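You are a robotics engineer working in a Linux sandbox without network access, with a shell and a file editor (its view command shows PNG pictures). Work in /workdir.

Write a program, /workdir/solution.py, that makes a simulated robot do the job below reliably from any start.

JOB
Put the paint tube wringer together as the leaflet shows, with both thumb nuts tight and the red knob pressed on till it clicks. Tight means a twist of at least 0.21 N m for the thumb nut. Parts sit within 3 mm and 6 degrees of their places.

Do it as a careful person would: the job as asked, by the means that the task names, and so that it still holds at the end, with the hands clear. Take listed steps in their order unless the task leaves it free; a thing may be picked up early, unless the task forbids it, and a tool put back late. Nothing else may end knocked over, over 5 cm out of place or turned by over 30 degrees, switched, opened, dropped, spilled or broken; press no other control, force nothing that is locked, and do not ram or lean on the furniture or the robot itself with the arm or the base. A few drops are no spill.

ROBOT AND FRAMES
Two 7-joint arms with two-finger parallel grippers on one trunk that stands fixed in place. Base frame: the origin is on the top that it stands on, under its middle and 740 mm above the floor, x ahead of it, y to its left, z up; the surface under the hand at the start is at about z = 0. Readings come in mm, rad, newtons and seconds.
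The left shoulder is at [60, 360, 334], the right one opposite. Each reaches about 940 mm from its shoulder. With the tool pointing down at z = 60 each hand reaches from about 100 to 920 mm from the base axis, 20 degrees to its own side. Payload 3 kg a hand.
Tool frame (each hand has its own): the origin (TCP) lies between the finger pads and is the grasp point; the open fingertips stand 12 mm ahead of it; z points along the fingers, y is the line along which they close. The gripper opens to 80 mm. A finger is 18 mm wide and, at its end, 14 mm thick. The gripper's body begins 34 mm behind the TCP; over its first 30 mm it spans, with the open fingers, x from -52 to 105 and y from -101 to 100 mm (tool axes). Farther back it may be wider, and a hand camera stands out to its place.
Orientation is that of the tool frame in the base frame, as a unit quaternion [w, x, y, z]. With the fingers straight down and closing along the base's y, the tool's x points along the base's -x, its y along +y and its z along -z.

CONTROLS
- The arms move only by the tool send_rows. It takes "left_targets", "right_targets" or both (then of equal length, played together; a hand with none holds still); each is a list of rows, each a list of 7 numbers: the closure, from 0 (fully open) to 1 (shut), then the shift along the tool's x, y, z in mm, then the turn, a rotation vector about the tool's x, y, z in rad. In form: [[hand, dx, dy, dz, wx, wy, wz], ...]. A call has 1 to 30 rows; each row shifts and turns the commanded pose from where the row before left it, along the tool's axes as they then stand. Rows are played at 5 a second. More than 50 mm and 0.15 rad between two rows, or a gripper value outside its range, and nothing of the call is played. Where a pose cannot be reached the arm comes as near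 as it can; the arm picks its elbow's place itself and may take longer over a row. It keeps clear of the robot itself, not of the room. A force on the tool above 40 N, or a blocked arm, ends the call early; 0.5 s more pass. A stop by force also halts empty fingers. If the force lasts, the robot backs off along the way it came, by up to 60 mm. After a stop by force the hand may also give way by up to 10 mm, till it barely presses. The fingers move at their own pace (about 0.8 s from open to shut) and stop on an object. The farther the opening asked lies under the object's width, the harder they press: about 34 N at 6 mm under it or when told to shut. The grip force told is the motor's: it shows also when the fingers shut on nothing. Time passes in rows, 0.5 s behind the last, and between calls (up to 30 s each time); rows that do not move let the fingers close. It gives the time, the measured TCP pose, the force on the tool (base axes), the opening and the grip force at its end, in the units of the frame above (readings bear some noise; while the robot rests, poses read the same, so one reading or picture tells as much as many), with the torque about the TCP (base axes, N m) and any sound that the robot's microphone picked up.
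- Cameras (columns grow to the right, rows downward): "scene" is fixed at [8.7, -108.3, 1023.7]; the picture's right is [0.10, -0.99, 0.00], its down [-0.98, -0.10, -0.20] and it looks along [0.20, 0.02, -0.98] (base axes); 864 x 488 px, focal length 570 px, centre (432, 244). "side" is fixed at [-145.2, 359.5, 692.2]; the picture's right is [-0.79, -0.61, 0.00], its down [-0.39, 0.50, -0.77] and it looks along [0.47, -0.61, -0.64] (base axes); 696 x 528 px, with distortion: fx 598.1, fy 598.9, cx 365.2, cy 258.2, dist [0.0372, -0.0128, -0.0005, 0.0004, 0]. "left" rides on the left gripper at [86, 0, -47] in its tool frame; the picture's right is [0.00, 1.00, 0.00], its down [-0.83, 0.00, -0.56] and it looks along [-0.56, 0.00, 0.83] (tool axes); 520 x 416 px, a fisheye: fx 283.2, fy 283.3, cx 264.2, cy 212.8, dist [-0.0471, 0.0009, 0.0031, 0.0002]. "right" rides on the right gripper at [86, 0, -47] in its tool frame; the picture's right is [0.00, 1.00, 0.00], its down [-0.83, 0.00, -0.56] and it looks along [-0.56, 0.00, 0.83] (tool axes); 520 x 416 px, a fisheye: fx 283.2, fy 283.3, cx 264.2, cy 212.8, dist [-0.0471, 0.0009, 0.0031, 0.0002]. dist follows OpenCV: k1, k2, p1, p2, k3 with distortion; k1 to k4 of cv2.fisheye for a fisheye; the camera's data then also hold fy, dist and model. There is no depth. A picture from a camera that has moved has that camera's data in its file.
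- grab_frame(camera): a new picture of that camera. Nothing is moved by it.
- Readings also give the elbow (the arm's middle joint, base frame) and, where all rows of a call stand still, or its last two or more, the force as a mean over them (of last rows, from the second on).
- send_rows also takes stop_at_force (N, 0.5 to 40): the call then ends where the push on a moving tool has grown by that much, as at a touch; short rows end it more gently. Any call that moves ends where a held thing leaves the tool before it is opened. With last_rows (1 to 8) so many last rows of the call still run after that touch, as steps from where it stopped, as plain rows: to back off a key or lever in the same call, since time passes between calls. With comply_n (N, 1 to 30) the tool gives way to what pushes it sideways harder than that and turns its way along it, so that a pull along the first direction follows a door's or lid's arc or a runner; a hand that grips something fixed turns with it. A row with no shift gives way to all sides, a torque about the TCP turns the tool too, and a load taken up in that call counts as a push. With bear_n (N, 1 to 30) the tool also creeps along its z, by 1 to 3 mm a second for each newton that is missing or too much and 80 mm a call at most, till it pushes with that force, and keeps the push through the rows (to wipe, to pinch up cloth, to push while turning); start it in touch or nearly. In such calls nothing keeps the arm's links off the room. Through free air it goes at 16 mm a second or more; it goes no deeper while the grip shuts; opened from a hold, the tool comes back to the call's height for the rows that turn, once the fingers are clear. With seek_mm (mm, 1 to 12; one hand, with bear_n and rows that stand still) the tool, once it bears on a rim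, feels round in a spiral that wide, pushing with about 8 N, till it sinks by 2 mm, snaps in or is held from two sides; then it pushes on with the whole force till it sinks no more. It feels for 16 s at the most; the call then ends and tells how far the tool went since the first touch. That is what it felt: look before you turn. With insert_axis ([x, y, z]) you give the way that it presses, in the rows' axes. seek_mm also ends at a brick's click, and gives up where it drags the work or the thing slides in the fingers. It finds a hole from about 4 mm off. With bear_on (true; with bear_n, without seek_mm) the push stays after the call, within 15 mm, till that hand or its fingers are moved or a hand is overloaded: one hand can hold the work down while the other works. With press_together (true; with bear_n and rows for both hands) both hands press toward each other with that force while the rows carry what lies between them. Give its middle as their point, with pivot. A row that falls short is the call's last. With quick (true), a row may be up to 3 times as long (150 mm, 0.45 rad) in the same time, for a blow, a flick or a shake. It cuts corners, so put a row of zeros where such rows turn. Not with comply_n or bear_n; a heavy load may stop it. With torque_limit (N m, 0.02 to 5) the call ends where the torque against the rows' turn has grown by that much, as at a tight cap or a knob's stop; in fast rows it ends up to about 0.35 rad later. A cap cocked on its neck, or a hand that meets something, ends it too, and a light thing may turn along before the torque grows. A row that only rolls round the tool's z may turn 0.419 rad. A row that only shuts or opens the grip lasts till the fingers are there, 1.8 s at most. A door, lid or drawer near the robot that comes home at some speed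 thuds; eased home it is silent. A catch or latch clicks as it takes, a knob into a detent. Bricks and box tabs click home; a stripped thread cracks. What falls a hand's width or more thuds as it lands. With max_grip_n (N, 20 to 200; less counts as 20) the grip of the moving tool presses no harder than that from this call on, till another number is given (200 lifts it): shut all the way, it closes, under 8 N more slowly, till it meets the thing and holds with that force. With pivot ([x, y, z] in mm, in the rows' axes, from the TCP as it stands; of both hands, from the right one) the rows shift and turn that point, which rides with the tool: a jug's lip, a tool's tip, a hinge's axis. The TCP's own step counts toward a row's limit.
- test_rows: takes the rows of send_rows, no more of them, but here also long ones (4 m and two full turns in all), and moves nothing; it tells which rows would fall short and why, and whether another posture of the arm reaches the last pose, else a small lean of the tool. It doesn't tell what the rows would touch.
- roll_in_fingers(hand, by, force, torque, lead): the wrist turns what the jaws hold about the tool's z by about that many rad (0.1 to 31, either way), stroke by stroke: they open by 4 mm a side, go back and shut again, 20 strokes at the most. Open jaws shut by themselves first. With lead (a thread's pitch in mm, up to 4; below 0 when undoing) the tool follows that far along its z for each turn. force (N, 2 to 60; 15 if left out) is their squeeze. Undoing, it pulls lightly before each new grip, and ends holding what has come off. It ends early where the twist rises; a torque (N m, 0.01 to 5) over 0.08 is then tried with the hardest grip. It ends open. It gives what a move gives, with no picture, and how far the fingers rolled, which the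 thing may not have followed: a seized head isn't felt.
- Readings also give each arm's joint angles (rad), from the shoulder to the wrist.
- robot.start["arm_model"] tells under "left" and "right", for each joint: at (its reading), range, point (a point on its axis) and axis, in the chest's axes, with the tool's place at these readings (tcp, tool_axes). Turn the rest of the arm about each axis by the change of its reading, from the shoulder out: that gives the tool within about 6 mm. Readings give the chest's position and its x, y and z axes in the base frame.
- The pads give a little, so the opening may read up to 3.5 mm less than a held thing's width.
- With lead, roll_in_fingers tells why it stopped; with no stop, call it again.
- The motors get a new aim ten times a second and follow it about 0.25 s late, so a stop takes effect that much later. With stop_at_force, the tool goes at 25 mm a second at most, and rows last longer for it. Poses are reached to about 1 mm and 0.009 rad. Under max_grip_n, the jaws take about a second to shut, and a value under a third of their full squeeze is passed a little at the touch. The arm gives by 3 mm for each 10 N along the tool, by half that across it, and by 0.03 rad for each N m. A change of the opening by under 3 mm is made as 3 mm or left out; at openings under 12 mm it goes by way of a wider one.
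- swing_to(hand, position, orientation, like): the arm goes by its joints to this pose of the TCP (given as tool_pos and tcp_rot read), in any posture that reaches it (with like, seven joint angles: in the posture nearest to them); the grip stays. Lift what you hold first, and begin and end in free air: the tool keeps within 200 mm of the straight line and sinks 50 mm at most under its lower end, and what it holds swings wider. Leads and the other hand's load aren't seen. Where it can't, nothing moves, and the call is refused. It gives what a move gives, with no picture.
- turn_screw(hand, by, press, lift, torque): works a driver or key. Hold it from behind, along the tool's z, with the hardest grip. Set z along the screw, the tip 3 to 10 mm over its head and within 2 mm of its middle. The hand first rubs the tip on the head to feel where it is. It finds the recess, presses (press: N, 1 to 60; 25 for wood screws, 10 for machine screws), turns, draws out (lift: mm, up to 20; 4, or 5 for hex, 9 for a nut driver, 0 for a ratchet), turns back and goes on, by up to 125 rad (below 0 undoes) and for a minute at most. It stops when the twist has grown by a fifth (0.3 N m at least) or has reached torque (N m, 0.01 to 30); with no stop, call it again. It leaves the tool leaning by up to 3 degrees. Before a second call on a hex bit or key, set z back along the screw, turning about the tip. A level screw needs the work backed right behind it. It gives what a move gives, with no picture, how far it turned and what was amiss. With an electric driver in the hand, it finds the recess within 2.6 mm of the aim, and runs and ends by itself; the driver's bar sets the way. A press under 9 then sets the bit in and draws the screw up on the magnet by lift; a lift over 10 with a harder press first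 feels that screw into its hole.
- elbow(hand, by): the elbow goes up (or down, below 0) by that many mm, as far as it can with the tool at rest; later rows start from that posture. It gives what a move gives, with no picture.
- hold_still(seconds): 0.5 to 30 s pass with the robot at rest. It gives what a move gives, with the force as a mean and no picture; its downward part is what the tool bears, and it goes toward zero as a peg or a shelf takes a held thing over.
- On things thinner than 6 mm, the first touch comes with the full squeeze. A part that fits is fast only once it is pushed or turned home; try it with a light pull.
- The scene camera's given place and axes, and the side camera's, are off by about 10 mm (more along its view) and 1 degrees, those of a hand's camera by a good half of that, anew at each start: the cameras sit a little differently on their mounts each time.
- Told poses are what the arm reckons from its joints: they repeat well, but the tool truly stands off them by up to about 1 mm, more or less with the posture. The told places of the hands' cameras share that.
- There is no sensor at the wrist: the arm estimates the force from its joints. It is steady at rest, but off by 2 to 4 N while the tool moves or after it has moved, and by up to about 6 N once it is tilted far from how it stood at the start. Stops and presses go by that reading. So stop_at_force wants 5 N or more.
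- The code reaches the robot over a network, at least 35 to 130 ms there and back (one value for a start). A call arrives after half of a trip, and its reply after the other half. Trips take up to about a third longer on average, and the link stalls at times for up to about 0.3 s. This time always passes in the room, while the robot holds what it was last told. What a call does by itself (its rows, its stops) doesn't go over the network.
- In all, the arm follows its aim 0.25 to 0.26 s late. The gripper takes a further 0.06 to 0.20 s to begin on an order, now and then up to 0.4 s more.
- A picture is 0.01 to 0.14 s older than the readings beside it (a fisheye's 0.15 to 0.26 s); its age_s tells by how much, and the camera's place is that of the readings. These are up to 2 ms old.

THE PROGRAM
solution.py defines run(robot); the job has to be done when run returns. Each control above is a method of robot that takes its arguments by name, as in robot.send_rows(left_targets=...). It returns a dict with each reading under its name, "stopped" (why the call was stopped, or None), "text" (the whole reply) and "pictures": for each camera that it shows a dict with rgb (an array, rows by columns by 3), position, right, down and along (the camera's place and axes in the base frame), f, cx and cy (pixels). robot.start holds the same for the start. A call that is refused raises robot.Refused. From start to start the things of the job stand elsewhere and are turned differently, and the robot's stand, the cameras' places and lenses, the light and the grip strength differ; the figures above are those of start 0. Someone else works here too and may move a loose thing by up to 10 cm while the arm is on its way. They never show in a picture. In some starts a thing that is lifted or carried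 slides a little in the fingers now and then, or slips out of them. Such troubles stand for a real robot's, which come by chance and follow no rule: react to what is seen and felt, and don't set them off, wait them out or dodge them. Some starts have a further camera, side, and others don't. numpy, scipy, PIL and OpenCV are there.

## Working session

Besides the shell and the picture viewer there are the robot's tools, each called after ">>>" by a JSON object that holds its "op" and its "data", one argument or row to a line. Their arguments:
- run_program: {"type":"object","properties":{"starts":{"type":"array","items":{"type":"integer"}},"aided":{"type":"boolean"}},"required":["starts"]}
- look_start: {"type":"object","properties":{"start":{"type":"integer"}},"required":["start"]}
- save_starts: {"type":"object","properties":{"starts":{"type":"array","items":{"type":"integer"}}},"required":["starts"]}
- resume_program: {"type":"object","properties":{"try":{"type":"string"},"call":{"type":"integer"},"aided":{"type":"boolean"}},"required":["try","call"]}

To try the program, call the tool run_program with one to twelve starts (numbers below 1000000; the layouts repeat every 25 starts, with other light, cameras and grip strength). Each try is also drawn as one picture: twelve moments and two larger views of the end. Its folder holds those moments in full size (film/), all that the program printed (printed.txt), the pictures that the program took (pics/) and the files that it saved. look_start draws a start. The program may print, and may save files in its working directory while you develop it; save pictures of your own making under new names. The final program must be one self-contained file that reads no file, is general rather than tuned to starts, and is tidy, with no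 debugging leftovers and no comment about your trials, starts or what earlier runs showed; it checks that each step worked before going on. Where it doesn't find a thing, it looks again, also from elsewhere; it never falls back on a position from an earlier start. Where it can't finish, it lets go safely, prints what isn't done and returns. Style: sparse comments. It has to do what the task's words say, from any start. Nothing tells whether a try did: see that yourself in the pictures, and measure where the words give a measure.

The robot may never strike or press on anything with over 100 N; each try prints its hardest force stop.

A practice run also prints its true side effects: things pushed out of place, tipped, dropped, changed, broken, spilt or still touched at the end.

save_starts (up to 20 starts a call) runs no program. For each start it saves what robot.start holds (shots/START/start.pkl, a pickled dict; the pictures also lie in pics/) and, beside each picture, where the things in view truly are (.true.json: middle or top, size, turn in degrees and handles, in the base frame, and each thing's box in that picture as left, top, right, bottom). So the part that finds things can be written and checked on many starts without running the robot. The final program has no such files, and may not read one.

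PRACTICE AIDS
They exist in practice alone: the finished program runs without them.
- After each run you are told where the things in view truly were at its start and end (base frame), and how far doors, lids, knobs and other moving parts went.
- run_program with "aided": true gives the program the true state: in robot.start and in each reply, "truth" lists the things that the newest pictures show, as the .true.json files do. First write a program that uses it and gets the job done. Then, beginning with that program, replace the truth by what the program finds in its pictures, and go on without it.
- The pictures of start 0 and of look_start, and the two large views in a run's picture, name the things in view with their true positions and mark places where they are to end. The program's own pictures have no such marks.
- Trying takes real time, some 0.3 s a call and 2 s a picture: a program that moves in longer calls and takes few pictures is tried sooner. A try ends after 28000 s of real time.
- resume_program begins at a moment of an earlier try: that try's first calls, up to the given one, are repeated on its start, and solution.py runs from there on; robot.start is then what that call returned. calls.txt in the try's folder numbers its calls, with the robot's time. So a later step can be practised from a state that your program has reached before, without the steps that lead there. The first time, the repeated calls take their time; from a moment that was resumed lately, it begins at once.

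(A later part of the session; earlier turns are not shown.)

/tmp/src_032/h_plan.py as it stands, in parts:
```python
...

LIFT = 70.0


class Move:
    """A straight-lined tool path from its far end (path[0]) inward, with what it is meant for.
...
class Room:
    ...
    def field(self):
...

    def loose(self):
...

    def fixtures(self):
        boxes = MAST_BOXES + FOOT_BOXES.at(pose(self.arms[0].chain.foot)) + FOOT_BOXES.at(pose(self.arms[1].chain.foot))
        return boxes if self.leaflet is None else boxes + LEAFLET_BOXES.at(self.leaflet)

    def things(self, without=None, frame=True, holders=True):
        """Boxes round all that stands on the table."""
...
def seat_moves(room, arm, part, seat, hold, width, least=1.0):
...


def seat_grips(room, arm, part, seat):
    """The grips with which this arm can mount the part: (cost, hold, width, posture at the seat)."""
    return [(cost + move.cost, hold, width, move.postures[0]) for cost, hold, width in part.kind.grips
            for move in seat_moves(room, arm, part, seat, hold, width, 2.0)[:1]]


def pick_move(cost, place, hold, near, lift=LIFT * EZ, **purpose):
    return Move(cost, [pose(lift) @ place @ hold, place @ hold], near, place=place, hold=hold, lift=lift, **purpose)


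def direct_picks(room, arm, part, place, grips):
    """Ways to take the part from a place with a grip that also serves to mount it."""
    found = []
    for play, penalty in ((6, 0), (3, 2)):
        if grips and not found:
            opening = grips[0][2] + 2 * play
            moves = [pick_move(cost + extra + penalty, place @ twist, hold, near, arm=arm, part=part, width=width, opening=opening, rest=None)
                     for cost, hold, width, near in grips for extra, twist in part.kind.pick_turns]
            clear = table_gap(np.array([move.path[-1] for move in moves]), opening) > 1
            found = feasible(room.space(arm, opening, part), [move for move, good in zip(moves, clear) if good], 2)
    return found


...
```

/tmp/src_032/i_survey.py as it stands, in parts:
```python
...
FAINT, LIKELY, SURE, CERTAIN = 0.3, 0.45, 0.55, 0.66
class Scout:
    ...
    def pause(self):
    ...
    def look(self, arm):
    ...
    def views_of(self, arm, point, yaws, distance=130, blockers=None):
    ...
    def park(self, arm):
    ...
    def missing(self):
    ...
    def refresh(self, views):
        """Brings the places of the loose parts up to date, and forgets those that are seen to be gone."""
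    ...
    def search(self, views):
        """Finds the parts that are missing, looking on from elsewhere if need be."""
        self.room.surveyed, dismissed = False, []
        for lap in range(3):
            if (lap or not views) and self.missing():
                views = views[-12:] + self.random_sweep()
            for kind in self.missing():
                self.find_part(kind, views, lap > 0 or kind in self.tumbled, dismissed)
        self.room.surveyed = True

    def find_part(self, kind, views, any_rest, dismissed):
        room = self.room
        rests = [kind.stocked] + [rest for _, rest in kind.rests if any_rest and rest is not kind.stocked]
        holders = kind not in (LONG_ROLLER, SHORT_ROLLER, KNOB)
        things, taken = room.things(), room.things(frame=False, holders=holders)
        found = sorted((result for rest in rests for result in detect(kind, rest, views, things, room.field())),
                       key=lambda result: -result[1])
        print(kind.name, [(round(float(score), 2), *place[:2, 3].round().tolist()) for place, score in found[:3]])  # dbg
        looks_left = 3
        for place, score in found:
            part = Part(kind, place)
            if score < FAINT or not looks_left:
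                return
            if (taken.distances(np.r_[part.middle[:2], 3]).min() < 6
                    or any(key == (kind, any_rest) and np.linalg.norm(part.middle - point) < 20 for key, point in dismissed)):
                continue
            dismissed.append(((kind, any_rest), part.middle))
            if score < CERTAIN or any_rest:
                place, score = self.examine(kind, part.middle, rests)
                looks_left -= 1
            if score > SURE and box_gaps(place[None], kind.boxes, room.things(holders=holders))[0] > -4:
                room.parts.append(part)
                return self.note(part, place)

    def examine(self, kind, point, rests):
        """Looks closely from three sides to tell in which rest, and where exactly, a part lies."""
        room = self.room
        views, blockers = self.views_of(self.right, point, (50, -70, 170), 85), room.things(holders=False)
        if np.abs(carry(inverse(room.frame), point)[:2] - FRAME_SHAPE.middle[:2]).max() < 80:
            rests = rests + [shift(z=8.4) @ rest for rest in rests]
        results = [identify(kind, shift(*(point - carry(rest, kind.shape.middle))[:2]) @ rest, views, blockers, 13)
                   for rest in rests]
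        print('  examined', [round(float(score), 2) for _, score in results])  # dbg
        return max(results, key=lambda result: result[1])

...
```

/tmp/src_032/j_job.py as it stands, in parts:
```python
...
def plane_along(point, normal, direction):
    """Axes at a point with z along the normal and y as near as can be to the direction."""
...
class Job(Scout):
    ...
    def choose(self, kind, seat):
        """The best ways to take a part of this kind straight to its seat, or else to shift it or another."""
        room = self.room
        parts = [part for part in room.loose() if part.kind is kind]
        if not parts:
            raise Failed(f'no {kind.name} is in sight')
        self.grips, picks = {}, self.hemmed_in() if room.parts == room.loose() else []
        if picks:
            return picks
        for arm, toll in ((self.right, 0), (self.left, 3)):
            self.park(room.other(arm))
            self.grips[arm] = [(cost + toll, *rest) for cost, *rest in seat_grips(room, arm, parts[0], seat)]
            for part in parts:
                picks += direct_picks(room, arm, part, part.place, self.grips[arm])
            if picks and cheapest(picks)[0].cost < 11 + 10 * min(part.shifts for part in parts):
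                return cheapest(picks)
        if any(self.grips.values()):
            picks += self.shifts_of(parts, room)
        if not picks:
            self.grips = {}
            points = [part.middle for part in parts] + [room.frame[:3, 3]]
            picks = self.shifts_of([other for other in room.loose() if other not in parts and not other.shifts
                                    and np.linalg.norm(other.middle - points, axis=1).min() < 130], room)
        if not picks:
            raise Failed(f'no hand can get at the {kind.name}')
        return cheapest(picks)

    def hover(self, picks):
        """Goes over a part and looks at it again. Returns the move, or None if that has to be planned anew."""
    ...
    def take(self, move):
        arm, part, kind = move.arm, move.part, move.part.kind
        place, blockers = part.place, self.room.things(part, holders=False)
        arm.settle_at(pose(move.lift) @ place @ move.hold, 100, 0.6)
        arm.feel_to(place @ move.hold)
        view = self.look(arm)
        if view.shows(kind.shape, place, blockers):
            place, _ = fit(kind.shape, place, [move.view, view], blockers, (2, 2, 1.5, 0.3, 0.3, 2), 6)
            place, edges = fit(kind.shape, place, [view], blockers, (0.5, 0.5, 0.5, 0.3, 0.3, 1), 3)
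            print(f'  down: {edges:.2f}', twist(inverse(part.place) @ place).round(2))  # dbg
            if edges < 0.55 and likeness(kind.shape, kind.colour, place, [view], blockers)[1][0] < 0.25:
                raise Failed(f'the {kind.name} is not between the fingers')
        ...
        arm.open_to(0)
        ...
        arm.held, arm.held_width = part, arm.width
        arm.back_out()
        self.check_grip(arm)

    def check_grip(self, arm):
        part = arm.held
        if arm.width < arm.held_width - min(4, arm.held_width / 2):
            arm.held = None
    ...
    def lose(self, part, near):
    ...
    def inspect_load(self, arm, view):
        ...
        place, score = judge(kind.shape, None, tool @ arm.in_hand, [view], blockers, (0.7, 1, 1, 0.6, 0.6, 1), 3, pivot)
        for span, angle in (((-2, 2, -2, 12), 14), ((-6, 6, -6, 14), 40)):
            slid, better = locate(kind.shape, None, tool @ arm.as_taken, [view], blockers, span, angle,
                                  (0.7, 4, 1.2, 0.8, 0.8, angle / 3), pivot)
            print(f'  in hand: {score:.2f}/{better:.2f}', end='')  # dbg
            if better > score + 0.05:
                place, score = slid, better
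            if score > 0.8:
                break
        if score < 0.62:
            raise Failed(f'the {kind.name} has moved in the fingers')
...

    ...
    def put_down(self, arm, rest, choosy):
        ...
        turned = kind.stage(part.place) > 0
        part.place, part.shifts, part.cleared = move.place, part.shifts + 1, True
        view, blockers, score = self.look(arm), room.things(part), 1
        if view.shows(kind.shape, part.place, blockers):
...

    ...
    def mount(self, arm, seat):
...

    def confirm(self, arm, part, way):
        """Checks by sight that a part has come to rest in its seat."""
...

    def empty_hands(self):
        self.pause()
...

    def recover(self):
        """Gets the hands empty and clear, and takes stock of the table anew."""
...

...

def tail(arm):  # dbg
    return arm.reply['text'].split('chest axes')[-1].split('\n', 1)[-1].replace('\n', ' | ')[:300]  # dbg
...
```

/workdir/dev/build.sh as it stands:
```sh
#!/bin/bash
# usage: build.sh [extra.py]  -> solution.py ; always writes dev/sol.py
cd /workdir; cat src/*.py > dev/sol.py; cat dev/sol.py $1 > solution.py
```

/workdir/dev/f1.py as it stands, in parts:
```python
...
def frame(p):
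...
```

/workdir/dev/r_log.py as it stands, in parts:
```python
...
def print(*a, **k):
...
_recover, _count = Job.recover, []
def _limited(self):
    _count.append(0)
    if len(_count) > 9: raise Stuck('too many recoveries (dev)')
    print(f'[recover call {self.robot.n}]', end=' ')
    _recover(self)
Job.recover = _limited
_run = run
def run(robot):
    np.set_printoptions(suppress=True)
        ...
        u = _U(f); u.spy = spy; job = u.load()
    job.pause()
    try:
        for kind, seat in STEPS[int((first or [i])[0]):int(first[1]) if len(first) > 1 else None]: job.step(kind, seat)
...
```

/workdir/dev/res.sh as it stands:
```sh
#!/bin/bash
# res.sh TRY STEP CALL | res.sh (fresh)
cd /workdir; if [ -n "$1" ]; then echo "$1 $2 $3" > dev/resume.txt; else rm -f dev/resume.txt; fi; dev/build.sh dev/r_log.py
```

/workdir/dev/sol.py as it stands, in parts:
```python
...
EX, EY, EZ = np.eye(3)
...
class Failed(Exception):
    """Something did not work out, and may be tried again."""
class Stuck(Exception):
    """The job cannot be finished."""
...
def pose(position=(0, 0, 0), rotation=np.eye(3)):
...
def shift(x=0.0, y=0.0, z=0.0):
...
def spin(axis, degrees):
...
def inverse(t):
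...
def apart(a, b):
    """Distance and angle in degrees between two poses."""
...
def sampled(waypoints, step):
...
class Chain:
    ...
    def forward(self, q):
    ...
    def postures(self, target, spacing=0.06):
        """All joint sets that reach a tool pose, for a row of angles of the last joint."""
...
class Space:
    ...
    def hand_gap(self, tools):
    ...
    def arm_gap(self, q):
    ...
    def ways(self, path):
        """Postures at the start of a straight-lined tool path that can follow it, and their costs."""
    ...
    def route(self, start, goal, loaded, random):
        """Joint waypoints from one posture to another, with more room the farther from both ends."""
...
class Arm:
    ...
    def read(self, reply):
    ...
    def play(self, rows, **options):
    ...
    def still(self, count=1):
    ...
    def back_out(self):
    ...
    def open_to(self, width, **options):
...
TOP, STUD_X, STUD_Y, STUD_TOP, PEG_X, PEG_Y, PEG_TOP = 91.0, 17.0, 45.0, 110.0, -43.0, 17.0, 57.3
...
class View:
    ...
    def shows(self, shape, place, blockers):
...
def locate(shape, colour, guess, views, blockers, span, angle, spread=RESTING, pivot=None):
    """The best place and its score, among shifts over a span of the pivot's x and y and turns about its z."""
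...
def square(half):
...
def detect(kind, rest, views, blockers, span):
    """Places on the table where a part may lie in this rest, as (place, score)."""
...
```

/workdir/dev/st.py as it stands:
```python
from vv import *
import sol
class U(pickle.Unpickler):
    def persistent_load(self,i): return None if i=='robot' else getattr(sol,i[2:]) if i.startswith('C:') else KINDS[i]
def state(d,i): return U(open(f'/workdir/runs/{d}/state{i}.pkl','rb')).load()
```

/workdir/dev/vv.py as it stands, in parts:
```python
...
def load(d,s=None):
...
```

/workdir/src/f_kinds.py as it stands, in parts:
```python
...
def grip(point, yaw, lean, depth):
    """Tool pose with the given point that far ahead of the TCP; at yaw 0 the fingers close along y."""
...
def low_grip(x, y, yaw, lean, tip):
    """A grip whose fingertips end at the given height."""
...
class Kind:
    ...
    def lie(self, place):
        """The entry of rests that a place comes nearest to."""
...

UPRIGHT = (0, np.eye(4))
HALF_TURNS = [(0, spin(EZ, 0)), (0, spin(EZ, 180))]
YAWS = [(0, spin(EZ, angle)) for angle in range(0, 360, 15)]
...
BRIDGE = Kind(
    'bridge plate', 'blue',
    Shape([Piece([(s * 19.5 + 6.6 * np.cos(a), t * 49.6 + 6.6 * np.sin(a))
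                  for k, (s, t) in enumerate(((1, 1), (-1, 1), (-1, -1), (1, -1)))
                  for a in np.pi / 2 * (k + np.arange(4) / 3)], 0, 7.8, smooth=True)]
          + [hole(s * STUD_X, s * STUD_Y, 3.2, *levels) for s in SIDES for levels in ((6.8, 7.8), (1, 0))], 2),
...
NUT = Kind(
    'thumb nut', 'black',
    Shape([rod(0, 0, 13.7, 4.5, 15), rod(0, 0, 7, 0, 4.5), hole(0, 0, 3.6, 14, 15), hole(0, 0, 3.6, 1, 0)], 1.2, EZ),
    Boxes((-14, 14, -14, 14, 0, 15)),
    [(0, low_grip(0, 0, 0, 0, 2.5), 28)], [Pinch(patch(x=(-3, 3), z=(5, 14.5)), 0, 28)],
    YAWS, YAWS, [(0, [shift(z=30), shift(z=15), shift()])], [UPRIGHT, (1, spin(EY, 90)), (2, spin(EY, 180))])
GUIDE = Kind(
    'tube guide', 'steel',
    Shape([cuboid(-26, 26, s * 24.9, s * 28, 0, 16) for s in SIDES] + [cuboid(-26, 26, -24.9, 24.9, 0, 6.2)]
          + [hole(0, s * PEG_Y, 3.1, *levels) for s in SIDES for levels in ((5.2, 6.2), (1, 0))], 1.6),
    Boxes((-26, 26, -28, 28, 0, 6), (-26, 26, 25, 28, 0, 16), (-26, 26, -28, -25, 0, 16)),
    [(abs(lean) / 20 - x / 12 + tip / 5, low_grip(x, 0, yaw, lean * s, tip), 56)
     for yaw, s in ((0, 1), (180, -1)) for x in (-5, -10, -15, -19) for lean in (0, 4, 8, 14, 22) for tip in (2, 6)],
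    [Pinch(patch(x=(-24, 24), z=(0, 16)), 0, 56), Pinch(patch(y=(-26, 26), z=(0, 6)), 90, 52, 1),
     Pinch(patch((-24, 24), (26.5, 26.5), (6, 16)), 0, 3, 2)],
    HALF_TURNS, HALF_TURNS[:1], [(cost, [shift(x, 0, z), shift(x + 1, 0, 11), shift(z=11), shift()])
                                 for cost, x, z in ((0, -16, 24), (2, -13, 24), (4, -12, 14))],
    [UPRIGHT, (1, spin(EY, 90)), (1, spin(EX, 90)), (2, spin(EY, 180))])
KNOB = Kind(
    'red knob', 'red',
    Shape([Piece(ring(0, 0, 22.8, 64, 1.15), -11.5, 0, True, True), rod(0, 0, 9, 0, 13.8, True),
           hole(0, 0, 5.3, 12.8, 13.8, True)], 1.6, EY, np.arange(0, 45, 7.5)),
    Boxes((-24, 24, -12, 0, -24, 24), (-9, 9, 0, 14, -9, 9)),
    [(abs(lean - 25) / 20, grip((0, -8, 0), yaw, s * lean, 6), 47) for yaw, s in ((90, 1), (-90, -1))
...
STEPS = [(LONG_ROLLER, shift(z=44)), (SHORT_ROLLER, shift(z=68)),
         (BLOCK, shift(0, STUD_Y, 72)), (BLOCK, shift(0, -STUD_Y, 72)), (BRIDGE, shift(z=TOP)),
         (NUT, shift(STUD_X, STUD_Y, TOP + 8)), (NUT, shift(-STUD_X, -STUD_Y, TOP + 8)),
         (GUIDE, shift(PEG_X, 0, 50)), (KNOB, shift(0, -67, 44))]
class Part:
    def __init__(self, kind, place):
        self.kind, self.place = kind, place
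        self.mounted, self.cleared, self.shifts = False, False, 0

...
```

View /workdir/out/a.png

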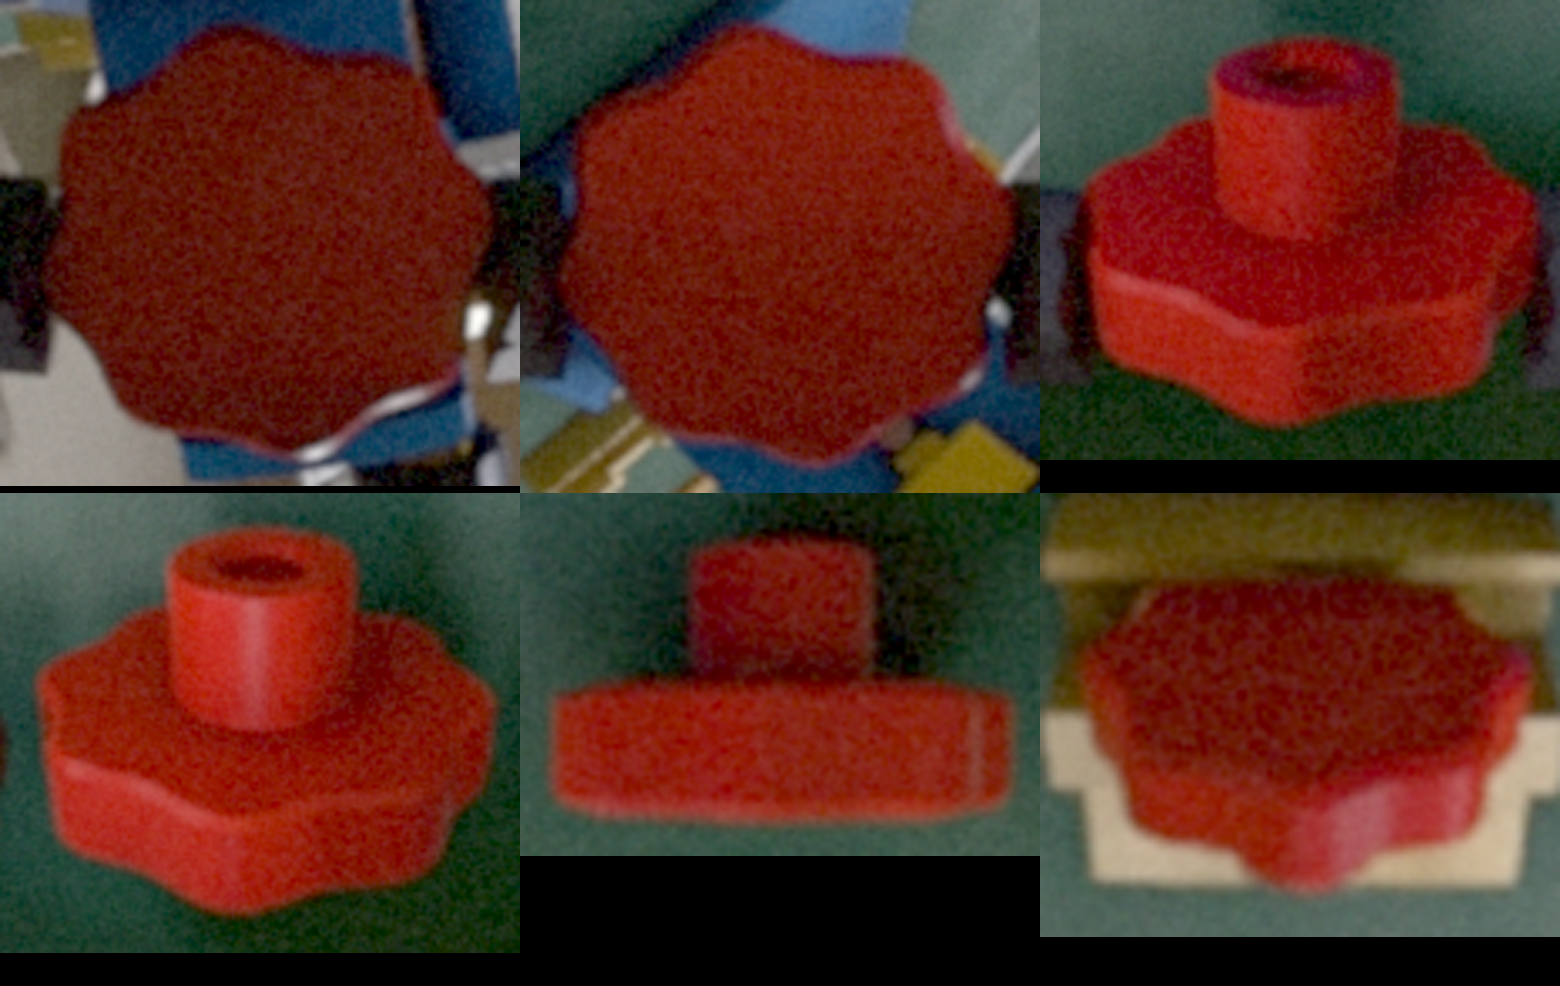

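```bash
cd /workdir; python3 - <<'E'
def sub(p,a,b):
    s=open(p).read(); assert s.count(a)==1,(p,a,s.count(a)); open(p,'w').write(s.replace(a,b))
j='src/j_job.py'
sub(j,'''        for span, angle in (((-2, 2, -2, 12), 14), ((-6, 6, -6, 14), 40)):
''','''        for span, angle, gain in (((-2, 2, -2, 12), 14, 0.05), ((-6, 6, -6, 14), 40, 0.15)):
''')
sub(j,'''            if better > score + 0.05:
                place, score = slid, better
            if score > 0.8:
                break
        if score < 0.62:''','''            if better > score + gain:
                place, score = slid, better
            if score > 0.78:
                break
        if score < 0.6:''')
sub(j,'''        arm.back_out()
        self.confirm(arm, part, way)
''','''        arm.back_out()
        # The nut's twist and the knob's click have already told that they are home.
        if part.kind not in (NUT, KNOB) and not self.is_seated(arm, part, LIKELY):
            raise Failed(f'the {part.kind.name} does not sit in its place')
        part.mounted = True
''')
s=open(j).read()
a,b=s.index('    def confirm('),s.index('    def empty_hands(')
s=s[:a]+'''    def is_seated(self, arm, part, least):
        """Looks for a part in its seat. If it is not home, it is noted where it is seen, or else as lost."""
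        room, kind, seated = self.room, part.kind, part.place
        outer, *_, before, last = (room.frame[:3, :3] @ out[:3, 3] for out in kind.entries[0][1])
        blockers, pivot = room.things(part), plane_along(part.middle, room.frame[:3, 0], before - last)
        views, place, score = [self.look(arm)], seated, 0
        for yaws in ((), (0, 130, -130)):
            views = [view for view in views + self.views_of(arm, part.middle, yaws, 110, room.things(part, frame=False))
                     if view.shows(kind.shape, seated, blockers)]
            if views:
                place, score = locate(kind.shape, kind.colour, seated, views, blockers, (-1, 1, -2, 22), 10, (1, 6, 0.7, 1, 2, 4), pivot)
            distance, angle = apart(place, seated)
            print(f'  seated: {score:.2f}', len(views), (place - seated)[:3, 3].round(1), round(angle, 1))  # dbg
            if score > least and distance < 2.8 and angle < 5:
                return True
        part.place, part.lift, self.focus = place, outer, part.middle
        if score < SURE:
            self.lose(part, part.middle)
        return False

    def fell_in(self, kind, seat):
        """Tells whether a part that slipped out over its seat has gone home by itself."""
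        part = Part(kind, self.room.frame @ seat)
        if kind not in self.tumbled or kind not in self.missing() or np.linalg.norm((part.middle - self.focus)[:2]) > 70:
            return False
        self.room.parts.append(part)
        part.mounted = self.is_seated(self.right, part, SURE) and kind not in (NUT, KNOB)
        return part.mounted

'''+s[b:]
a,b=s.index('    def recover('),s.index('def tail(')
s=s[:a]+'''    def recover(self, kind, seat):
        """Gets the hands empty and clear and takes stock anew. Tells whether the step turns out to be done."""
        self.empty_hands()
        self.park(self.left)
        self.room.surveyed, focus = False, self.focus
        done = self.fell_in(kind, seat)
        views = self.views_of(self.right, focus * [1, 1, 0], (0, 110, -110), 190)
        self.refresh(views)
        self.search(views)
        return done

    def step(self, kind, seat):
        troubled, searches_left = False, 3
        for _ in range(20):
            try:
                if troubled and self.recover(kind, seat):
                    return
                troubled = False
                if all(part.kind is not kind for part in self.room.loose()):
                    if not searches_left:
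                        raise Stuck(f'the {kind.name} was not found')
                    searches_left -= 1
                    self.tumbled.add(kind)
                    raise Failed(f'no {kind.name} is in sight')
                move = self.hover(self.choose(kind, seat))
                if move is None:
                    continue
                self.take(move)
                if move.rest is None:
                    return self.mount(move.arm, seat)
                self.put_down(move.arm, move.rest, True)
            except Failed as trouble:
                print(f'{trouble}; looking again')
                troubled = True
        raise Stuck(f'the {kind.name} could not be mounted')


'''+s[b:]
open(j,'w').write(s)
sub(j,'''        if not parts:
            raise Failed(f'no {kind.name} is in sight')
''','')
sub(j,'''        part.place, part.shifts, part.cleared = move.place, part.shifts + 1, True
''','''        part.place, part.lift, part.shifts, part.cleared = move.place, LIFT * EZ, part.shifts + 1, True
''')
f='src/f_kinds.py'
sub(f,'''        self.kind, self.place = kind, place
        self.mounted''','''        self.kind, self.place, self.lift = kind, place, LIFT * EZ
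        self.mounted''')
sub(f,'''UPRIGHT = (0, np.eye(4))
''','''LIFT = 70.0
UPRIGHT = (0, np.eye(4))
''')
sub(f,''' for lean in (0, 4, 8, 14, 22) for tip in (2, 6)],
''',''' for lean in (0, 4, 8, 14, 22) for tip in (2, 6)]
    + [(4 + tip / 5, low_grip(x, s * 26.5, 180, lean, tip), 3)
       for s in SIDES for x, lean in ((-12, -4), (-17, 4), (-19, 9), (-21, 12)) for tip in (7.5, 9.5)],
''')
sub(f,'''    HALF_TURNS, HALF_TURNS[:1], [(cost, [shift(x, 0, z), shift(x + 1, 0, 11), shift(z=11), shift()])
                                 for cost, x, z in ((0, -16, 24), (2, -13, 24), (4, -12, 14))],
''','''    HALF_TURNS, HALF_TURNS[:1],
    [(cost, [shift(x, 0, z), shift(x + 1, 0, 11), shift(z=11), shift()]) for cost, x, z in ((0, -16, 24), (2, -13, 24))]
    + [(4 + drop / 4, [shift(-12, 0, 50), shift(-12, 0, 24), shift(z=12), shift(z=drop)]) for drop in (0, 4.5)],
''')
h='src/h_plan.py'
sub(h,'''LIFT = 70.0


''','')
sub(h,'''    """The grips with which this arm can mount the part: (cost, hold, width, posture at the seat)."""
    return [(cost + move.cost, hold, width, move.postures[0]) for cost, hold, width in part.kind.grips
            for move in seat_moves(room, arm, part, seat, hold, width, 2.0)[:1]]
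''','''    """The grips of one width with which this arm can mount the part: (cost, hold, width, posture at the seat)."""
    found = []
    for cost, hold, width in part.kind.grips:
        if not found or width == found[0][2]:
            found += [(cost + move.cost, hold, width, move.postures[0])
                      for move in seat_moves(room, arm, part, seat, hold, width, 1.8)[:1]]
    return found
''')
sub(h,"def pick_move(cost, place, hold, near, lift=LIFT * EZ, **purpose):","def pick_move(cost, place, hold, near, lift, **purpose):")
sub(h,"place @ twist, hold, near, arm=arm,","place @ twist, hold, near, part.lift, arm=arm,")
i='src/i_survey.py'
sub(i,'''                self.find_part(kind, views, lap > 0 or kind in self.tumbled, dismissed)
''','''                self.find_part(kind, views, lap > 0 or kind in self.tumbled, lap > 0, dismissed)
''')
sub(i,'''    def find_part(self, kind, views, any_rest, dismissed):
''','''    def find_part(self, kind, views, any_rest, on_frame, dismissed):
''')
sub(i,'''        found = sorted((result for rest in rests for result in detect(kind, rest, views, things, room.field())),
                       key=lambda result: -result[1])
''','''        floors = [(0, room.field())] + [(height, np.repeat(room.frame[:2, 3], 2) + square(100))
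                                        for height in room.ledges() if on_frame]
        found = sorted((result for (height, span), rest in product(floors, rests)
                        for result in detect(kind, shift(z=height) @ rest, views, things, span)), key=lambda result: -result[1])
''')
sub(i,'''            rests = rests + [shift(z=8.4) @ rest for rest in rests]
''','''            rests = [shift(z=height) @ rest for height, rest in product([0] + room.ledges(), rests)]
''')
sub(h,'''    def fixtures(self):
''','''    def ledges(self):
        """Heights on the wringer at which a fallen part can come to lie."""
        return [8.4] + [TOP + 8 for part in self.parts if part.kind is BRIDGE and part.mounted]

    def fixtures(self):
''')
r='dev/r_log.py'
sub(r,'def _limited(self):','def _limited(self, *a):')
sub(r,'    _recover(self)\n','    return _recover(self, *a)\n')
sub(r,'''    job.pause()
''','''    for p in job.room.parts: p.__dict__.setdefault('lift', LIFT * EZ)
    job.pause()
''')
sub(r,'''_run = run
''','''_align, _sab = Job.align, {}
if _os.path.exists('/workdir/dev/sabotage.txt'): _sab = eval(open('/workdir/dev/sabotage.txt').read())
def _dropping(self, arm, seat):
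    i = next(i for i, s in enumerate(STEPS) if s[1] is seat)
    if _sab.get(i):
        arm.move(shift(*_sab[i].pop(0)) @ arm.tool, speed=50, stop_at_force=8); arm.open_to(arm.width + 14); arm.play(arm.still(4)); arm.open_to(0); arm.play(arm.still(3)); print('[dropped on purpose]', end=' ')
    return _align(self, arm, seat)
Job.align = _dropping
_run = run
''')
sub('dev/st.py',"def state(d,i): return U(open(f'/workdir/runs/{d}/state{i}.pkl','rb')).load()","def state(d,i):\n    job=U(open(f'/workdir/runs/{d}/state{i}.pkl','rb')).load()\n    for p in job.room.parts: p.__dict__.setdefault('lift', LIFT * EZ)\n    return job")
E
dev/build.sh; cd dev; cat > p14.py <<'E'
from st import *
import time
job=state('032_start21',7); room=job.room; job.park=lambda a:None
part=[p for p in room.parts if p.kind is GUIDE][0]; seat=STEPS[7][1]
for dx,dy in ((0,0),(-1,0),(1,0),(0,1.5)):
    f=room.frame; room.frame=shift(dx,dy)@f
    for p in room.parts:
        if p.mounted: p.place=shift(dx,dy)@p.place
    t=time.time()
    print([(round(c,1),h[:3,3].round().tolist(),round(h[0,2],2)) for c,h,w,q in seat_grips(room,job.right,part,seat)],time.time()-t)
    room.frame=f
    for p in room.parts:
        if p.mounted: p.place=shift(-dx,-dy)@p.place
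for m in job.choose(GUIDE,seat): print(m.arm.side,m.cost,m.rest is None,m.opening,m.hold[:3,3])
E
python3 p14.py
```

```text
[] 0.12032079696655273
[] 0.11029863357543945
[] 0.12766408920288086
[] 0.10932064056396484Traceback (most recent call last):
  File "/workdir/dev/p14.py", line 14, in <module>
    for m in job.choose(GUIDE,seat): print(m.arm.side,m.cost,m.rest is None,m.opening,m.hold[:3,3])
             ~~~~~~~~~~^^^^^^^^^^^^
  File "/workdir/dev/sol.py", line 1628, in choose
    raise Failed(f'no hand can get at the {kind.name}')
sol.Failed: no hand can get at the tube guide
```

```bash
cd /workdir/dev; cat > p15.py <<'E'
from st import *
job=state('032_start21',7); room=job.room; job.park=lambda a:None
part=[p for p in room.parts if p.kind is GUIDE][0]; seat=STEPS[7][1]
ent=[[shift(-12,0,z),shift(-12,0,24),shift(z=12),shift(z=4.5)] for z in (50,36,25)]
arm=job.right
space=room.space(arm,9,part)
for x in (-17,-19,-21,-22):
  for lean in (8,10,12,14):
    for tip in (7.5,9.5):
        hold=low_grip(x,-26.5,180,lean,tip)
        out=[]
        for entry in ent:
            path=[room.frame@seat@o@hold for o in entry]
            poses=sampled(path,18)
            g=space.hand_gap(poses)
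            q,c=space.ways(path) if g.min()>0 else ([],[])
            out.append((g.round(1).tolist() if entry is ent[0] else round(float(g.min()),1),len(q),len(q) and round(float(min(c)),1)))
        print(x,lean,tip,out)
E
python3 p15.py
```

```text
-17 8 7.5 [([15.5, 9.9, 5.7, 3.5, 2.5], 0, 0), (2.5, 0, 0), (2.5, 2, 6.4)]
-17 8 9.5 [([16.4, 10.7, 6.3, 3.8, 2.8], 0, 0), (2.8, 0, 0), (2.8, 0, 0)]
-17 10 7.5 [([17.8, 12.1, 7.8, 2.1, 0.8], 0, 0), (0.8, 0, 0), (0.8, 46, 2.1)]
-17 10 9.5 [([18.8, 12.9, 8.4, 2.5, 1.2], 0, 0), (1.2, 0, 0), (1.2, 36, 2.8)]
-17 12 7.5 [([20.1, 14.4, 9.9, 0.7, -0.8], 0, 0), (-0.8, 0, 0), (-0.8, 0, 0)]
-17 12 9.5 [([21.1, 15.2, 10.5, 1.1, -0.4], 0, 0), (-0.4, 0, 0), (-0.4, 0, 0)]
-17 14 7.5 [([22.4, 16.6, 12.1, -0.7, -2.5], 0, 0), (-2.5, 0, 0), (-2.5, 0, 0)]
-17 14 9.5 [([23.4, 17.4, 12.7, -0.2, -2.0], 0, 0), (-2.0, 0, 0), (-2.0, 0, 0)]
-19 8 7.5 [([14.0, 8.4, 4.1, 5.5, 3.3], 0, 0), (3.3, 0, 0), (3.3, 1, 8.1)]
-19 8 9.5 [([15.0, 9.1, 4.7, 5.8, 4.7], 0, 0), (4.7, 0, 0), (4.7, 0, 0)]
-19 10 7.5 [([16.3, 10.6, 6.2, 4.1, 2.5], 0, 0), (2.5, 0, 0), (2.5, 30, 2.6)]
-19 10 9.5 [([17.3, 11.4, 6.8, 4.4, 3.1], 0, 0), (3.1, 0, 0), (3.1, 17, 3.4)]
-19 12 7.5 [([18.6, 12.8, 8.3, 2.7, 1.1], 0, 0), (1.1, 36, 4.7), (1.1, 48, 0.9)]
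-19 12 9.5 [([19.6, 13.6, 8.9, 3.1, 1.5], 0, 0), (1.5, 36, 5.5), (1.5, 44, 1.1)]
-19 14 7.5 [([21.0, 15.1, 10.5, 1.2, -0.6], 0, 0), (-0.6, 0, 0), (-0.6, 0, 0)]
-19 14 9.5 [([22.0, 15.9, 11.1, 1.7, -0.1], 0, 0), (-0.1, 0, 0), (-0.1, 0, 0)]
-21 8 7.5 [([12.6, 6.9, 2.5, 7.5, 3.3], 0, 0), (2.5, 0, 0), (2.5, 0, 0)]
-21 8 9.5 [([13.6, 7.6, 3.1, 7.8, 5.3], 0, 0), (3.1, 0, 0), (3.1, 0, 0)]
-21 10 7.5 [([14.9, 9.1, 4.6, 6.1, 2.5], 0, 0), (2.5, 0, 0), (2.5, 16, 3.3)]
-21 10 9.5 [([15.9, 9.9, 5.2, 6.4, 4.5], 0, 0), (4.5, 0, 0), (4.5, 8, 4.1)]
-21 12 7.5 [([17.2, 11.3, 6.7, 4.6, 1.6], 0, 0), (1.6, 20, 5.3), (1.6, 48, 1.0)]
-21 12 9.5 [([18.2, 12.1, 7.3, 5.1, 3.5], 0, 0), (3.5, 14, 6.1), (3.5, 46, 1.3)]
-21 14 7.5 [([19.5, 13.5, 8.8, 3.2, 0.6], 12, 8.4), (0.6, 32, 3.4), (0.6, 42, 0.9)]
-21 14 9.5 [([20.5, 14.4, 9.5, 3.7, 1.9], 8, 8.9), (1.9, 28, 3.9), (1.9, 40, 1.1)]
-22 8 7.5 [([11.9, 6.1, 1.8, 8.5, 3.4], 0, 0), (1.8, 0, 0), (1.8, 0, 0)]
-22 8 9.5 [([12.9, 6.9, 2.3, 8.8, 5.3], 0, 0), (2.3, 0, 0), (2.3, 0, 0)]
-22 10 7.5 [([14.2, 8.3, 3.8, 7.1, 2.5], 0, 0), (2.5, 0, 0), (2.5, 10, 3.6)]
-22 10 9.5 [([15.2, 9.1, 4.4, 7.4, 4.5], 0, 0), (4.4, 0, 0), (4.4, 5, 4.5)]
-22 12 7.5 [([16.5, 10.5, 5.9, 5.6, 1.6], 0, 0), (1.6, 16, 5.6), (1.6, 48, 1.0)]
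-22 12 9.5 [([17.5, 11.4, 6.5, 6.0, 3.6], 0, 0), (3.6, 4, 6.4), (3.6, 48, 1.4)]
-22 14 7.5 [([18.8, 12.8, 8.1, 4.2, 0.6], 12, 8.6), (0.6, 30, 3.5), (0.6, 44, 0.8)]
-22 14 9.5 [([19.8, 13.6, 8.7, 4.6, 2.6], 6, 9.1), (2.6, 28, 4.0), (2.6, 42, 1.1)]
```

```bash
cd /workdir/dev; cat > p15.py <<'E'
from st import *
job=state('032_start21',7); room=job.room; job.park=lambda a:None
part=[p for p in room.parts if p.kind is GUIDE][0]; seat=STEPS[7][1]
ent=[[shift(x,0,z)@spin(EY,a),shift(-12,0,24),shift(z=12),shift(z=4.5)] for x,z,a in ((-14,45,4),(-15,45,8),(-16,50,12))]
arm=job.right
space=room.space(arm,9,part)
for x,lean,tip in ((-19,10,7.5),(-19,10,9),(-20,11,8.5),(-21,12,9.5),(-21,11,8.5)):
        hold=low_grip(x,-26.5,180,lean,tip)
        out=[]
        for entry in ent:
            path=[room.frame@seat@o@hold for o in entry]
            poses=sampled(path,18)
            g=space.hand_gap(poses)
            q,c=space.ways(path) if g.min()>0 else ([],[])
            out.append((round(float(g.min()),1),len(q),len(q) and round(float(min(c)),1)))
        print(x,lean,tip,out)
R=job.right
for b in (40,70,90):
  T=pose(R.chain.foot)@spin(EZ,-b)@grip((330,0,420),0,0,0); q=R.chain.postures(T); R.q=q[np.argmin(np.abs(q[:,2])+np.abs(q[:,4]))]; R.tool=T
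  arm=job.left; space=room.space(arm,9,part)
  for x,lean,tip in ((-12,-4,7.5),(-10,-4,7.5),(-13,0,7.5),(-15,2,7.5),(-17,6,7.5),(-19,10,7.5)):
        hold=low_grip(x,-26.5,180,lean,tip)
        path=[room.frame@seat@o@hold for o in [shift(-12,0,50),shift(-12,0,24),shift(z=12),shift(z=4.5)]]
        g=space.hand_gap(sampled(path,18)); q,c=space.ways(path); qq=arm.chain.postures(path[-1])
        print('left',b,x,lean,g.min().round(1),len(q),len(q) and min(c),len(qq),len(qq) and space.arm_gap(qq).max())
E
python3 p15.py
```

```text
-19 10 7.5 [(2.5, 18, 5.5), (2.5, 0, 0), (2.5, 0, 0)]
-19 10 9 [(3.1, 16, 5.9), (3.1, 0, 0), (3.1, 0, 0)]
-20 11 8.5 [(3.1, 14, 5.6), (3.1, 0, 0), (3.1, 0, 0)]
-21 12 9.5 [(3.5, 8, 5.9), (3.5, 0, 0), (3.5, 0, 0)]
-21 11 8.5 [(3.1, 12, 5.7), (3.1, 0, 0), (3.1, 0, 0)]
left 40 -12 -4 -1.2 0 0 15 -63.06817927166344
left 40 -10 -4 0.4 0 0 15 -62.51395498432183
left 40 -13 0 1.2 0 0 14 -67.12933181739145
left 40 -15 2 1.4 0 0 14 -64.40367348389162
left 40 -17 6 3.7 0 0 12 -67.98295687294545
left 40 -19 10 2.5 0 0 0 0
left 70 -12 -4 -10.9 0 0 15 -66.68297979434008
left 70 -10 -4 -10.4 0 0 15 -66.79960016606947
left 70 -13 0 -10.2 0 0 14 -69.24012424042925
left 70 -15 2 -10.2 0 0 14 -70.6185606882148
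left 70 -17 6 -7.7 0 0 12 -74.2282958173243
left 70 -19 10 -3.3 0 0 0 0
left 90 -12 -4 -13.1 0 0 15 -65.96393508589607
left 90 -10 -4 -12.8 0 0 15 -65.86031674180596
left 90 -13 0 -13.2 0 0 14 -72.16439922360888
left 90 -15 2 -13.4 0 0 14 -74.15806353849544
left 90 -17 6 -11.6 0 0 12 -80.34602340293794
left 90 -19 10 -7.6 0 0 0 0
```

```bash
cd /workdir; python3 - <<'E'
def sub(p,a,b):
    s=open(p).read(); assert s.count(a)==1,(p,a,s.count(a)); open(p,'w').write(s.replace(a,b))
f='src/f_kinds.py'
sub(f,'''    + [(4 + tip / 5, low_grip(x, s * 26.5, 180, lean, tip), 3)
       for s in SIDES for x, lean in ((-12, -4), (-17, 4), (-19, 9), (-21, 12)) for tip in (7.5, 9.5)],
''','''    + [(tip - x / 6 - 6, low_grip(x, s * 26.5, 180, lean, tip), 3)
       for s in SIDES for x, lean in ((-14, 0), (-17, 6), (-19, 10), (-20, 11), (-21, 12)) for tip in (7.5, 8.5)],
''')
sub(f,'''    + [(4 + drop / 4, [shift(-12, 0, 50), shift(-12, 0, 24), shift(z=12), shift(z=drop)]) for drop in (0, 4.5)],
''','''    + [(4 + drop / 4, [*above, shift(-13, 0, 24), shift(z=12), shift(z=drop)])
       for above in ([], [shift(-15, 0, 40) @ spin(EY, 3)]) for drop in (0, 4.5)],
''')
E
dev/build.sh; cd dev; cat >> p14.py <<'E'
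arm=job.right; m=job.choose(GUIDE,seat)[0]
arm.held=part; arm.in_hand=inverse(m.hold); arm.width=3; arm.q=m.postures[0]; arm.tool=m.path[0]
mv=seat_moves(room,arm,part,seat,m.hold,4,0)
for x in mv:
    print(x.cost,len(x.path),len(x.postures),x.postures[0],arm.q); t=time.time()
    r=room.space(arm).route(arm.q,x.postures[0],True,job.random); print(r and [arm.chain.forward(q)[:3,3] for q in r],time.time()-t)
E
python3 p14.py
```

```text
[(np.float64(14.8), [-18.0, -26.0, 21.0], np.float64(-0.17)), (np.float64(15.8), [-18.0, -26.0, 22.0], np.float64(-0.17)), (np.float64(14.2), [-19.0, -26.0, 21.0], np.float64(-0.19)), (np.float64(14.6), [-19.0, -26.0, 22.0], np.float64(-0.19)), (np.float64(14.5), [-20.0, -26.0, 22.0], np.float64(-0.21))] 0.31241798400878906
[(np.float64(15.1), [-18.0, -26.0, 21.0], np.float64(-0.17)), (np.float64(16.1), [-18.0, -26.0, 22.0], np.float64(-0.17)), (np.float64(14.4), [-19.0, -26.0, 21.0], np.float64(-0.19)), (np.float64(14.8), [-19.0, -26.0, 22.0], np.float64(-0.19)), (np.float64(14.6), [-20.0, -26.0, 22.0], np.float64(-0.21))] 0.3052549362182617
[(np.float64(14.5), [-18.0, -26.0, 21.0], np.float64(-0.17)), (np.float64(15.4), [-18.0, -26.0, 22.0], np.float64(-0.17)), (np.float64(14.1), [-19.0, -26.0, 21.0], np.float64(-0.19)), (np.float64(14.5), [-19.0, -26.0, 22.0], np.float64(-0.19)), (np.float64(14.4), [-20.0, -26.0, 22.0], np.float64(-0.21))] 0.3105454444885254
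[(np.float64(14.9), [-18.0, -26.0, 21.0], np.float64(-0.17)), (np.float64(15.9), [-18.0, -26.0, 22.0], np.float64(-0.17)), (np.float64(14.4), [-19.0, -26.0, 21.0], np.float64(-0.19)), (np.float64(14.8), [-19.0, -26.0, 22.0], np.float64(-0.19)), (np.float64(14.6), [-20.0, -26.0, 22.0], np.float64(-0.21))] 0.3209397792816162
right 16.038822279890745 True 15 [-18.86 -26.5   21.  ]
right 16.449263353773134 True 15 [-18.86 -26.5   22.  ]
right 16.55173844427555 True 15 [-19.75 -26.5   22.11]
right 16.61706033118717 True 15 [-17.96 -26.5   20.88]
right 17.79740167819277 False 68 [ 4.37 -0.89 22.3 ]
right 18.208429900787955 False 68 [-12.27   0.57  18.04]
10.861135490536661 3 50 [-1.3   0.14  1.08  2.89  2.72 -0.4   0.19] [-0.86 -0.03  0.23  2.88  0.48  0.4  -2.45]
None 1.6527049541473389
13.32478348636671 4 26 [-1.46  0.13  1.23  2.87  2.77 -0.5   0.13] [-0.86 -0.03  0.23  2.88  0.48  0.4  -2.45]
[array([ 194.33, -674.39,  229.32]), array([ 146.05, -462.88,  105.11]), array([ 184.31, -426.38,  111.92])] 0.6064863204956055
```

```bash
cd /workdir; dev/res.sh 032_start21 7 539
```

```text
(no output)
```

>>> {"op": "resume_program", "data": {
  "try": "032_start21",
  "call": 539,
  "aided": true
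}}

```text
start 21: the program ran to its end; ended at 1379 s after 103 calls; force stops 0; side effects: none; picture: runs/033_start21/film.png
truly, at the start (base frame, mm): long axle roller middle [213.0, -277.0, 24.0], turned -21.0 degrees; short axle roller middle [164.0, -248.0, 24.0], turned -21.0 degrees; brass pressure block middle [141.0, -155.0, 9.0], turned 84.0 degrees; brass pressure block middle [355.0, -338.0, 9.0], turned 43.0 degrees; bridge plate middle [241.0, -649.0, 4.0], turned -110.0 degrees; tube guide middle [341.0, -578.0, 8.0], turned 168.0 degrees; thumb nut middle [39.0, -603.0, 8.0], turned 166.0 degrees; thumb nut middle [331.0, -384.0, 8.0], turned -4.0 degrees; red hand knob middle [306.0, -228.0, 29.0], turned 86.0 degrees; wringer leaflet middle [495.0, -486.0, 133.0], turned -89.0 degrees; wheel chock middle [307.0, -215.0, 12.0], turned -94.0 degrees
truly, at the end (base frame, mm): long axle roller middle [260.0, -409.0, 44.0], turned 0.0 degrees; short axle roller middle [260.0, -400.0, 67.0], turned 180.0 degrees; brass pressure block middle [260.0, -355.0, 81.0], turned -90.0 degrees; brass pressure block middle [260.0, -445.0, 81.0], turned -90.0 degrees; bridge plate middle [217.0, -634.0, 4.0], turned -116.0 degrees; tube guide middle [217.0, -400.0, 58.0], turned -90.0 degrees; thumb nut middle [277.0, -355.0, 106.0], turned -164.0 degrees; thumb nut middle [243.0, -445.0, 106.0], turned -76.0 degrees; red hand knob middle [259.0, -466.0, 44.0], turned 180.0 degrees; wringer leaflet middle [495.0, -486.0, 133.0], turned -89.0 degrees
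```

```bash
cd /workdir; cat runs/033_start21/out.txt | cut -c1-220; cd dev; python3 e3.py 033_start21; python3 z2.py 033_start21:2 033_start21:3
```

```text
[step 7 call 540 cpu 1] #0 tube guide right direct 16.0 at 1233.1
  above: 0.91 [ 0.48  0.03  0.11  0.   -0.    0.  ]
#1   down: 0.87 [ 0.41  0.03  0.55  0.    0.   -0.01]
R R R   [no way] False   [no way] True   [no way] True #2   in hand: 0.95/0.96 [ 0.1  0.4 -0.2] [0.3 0.1 0. ]  frame: 0.00 [ 0. -0.  0.]
#3   frame: 0.00 [ 0. -0.  0.]
  in: False [0.7 0.1 0.3] [ 0.4 -2.6 -1.7]
#4   seated: 0.00 0 [0. 0. 0.] 0.0
#5 #6 #7   seated: 0.95 3 [0.2 0.6 0.1] 2.1
[step 8 call 599 cpu 16] #8 red knob right direct 6.6 at 1307.2
  above: 0.63 [ 0.61 -0.2   0.    0.   -0.   -0.  ]
#9   down: 0.79 [ 0.13 -0.03  0.1  -0.   -0.    0.01]
R R #10   in hand: 0.90/0.90 [-0.   0.3 -0.4] [-0.  -0.9  0.1]  frame: 0.91 [ 0.1 -0.5  1.2]
#11   in hand: 0.92/0.93 [-0.2  0.3 -0.3] [-0.2 -1.2  0.4]  frame: 0.00 [ 0. -0.  0.]
  touch: [-0.  -2.7  0.3] [-1.5 -4.7 -0.6]
  press: [-1. -2.  4.] [ 5.2 -9.6 -3.4] False : [[1.0, 0.0, 0.0], [0.0, 1.0, 0.0001], [0.0, -0.0001, 1.0]]
< snap @632>   press: [-0.  -0.6  3.2] [-0.9 -3.2 -2.3] True heard: snap | stopped in row 10 (right hand): it sank and bears again, or is held from two sides; the commanded pose is now the measured one
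```

View /workdir/out/a.png

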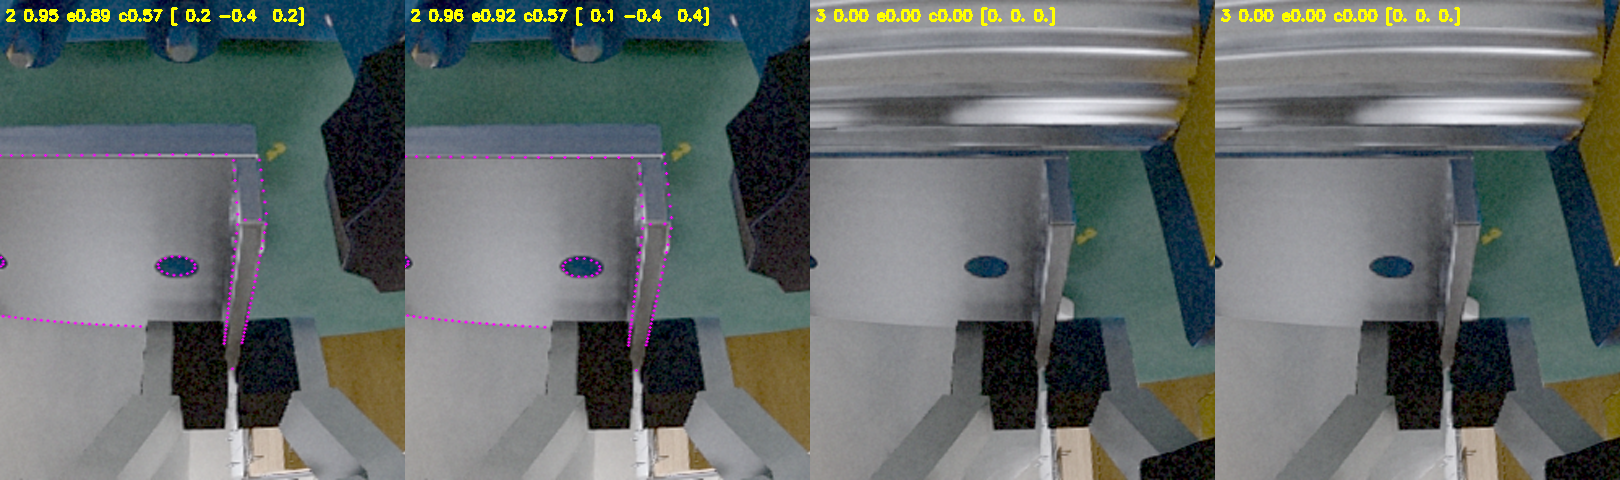

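```bash
cd /workdir; sed -i 's/len(_count) > 9/len(_count) > 9 + 2 * len(_sab)/' dev/r_log.py; dev/res.sh
```

```text
(no output)
```

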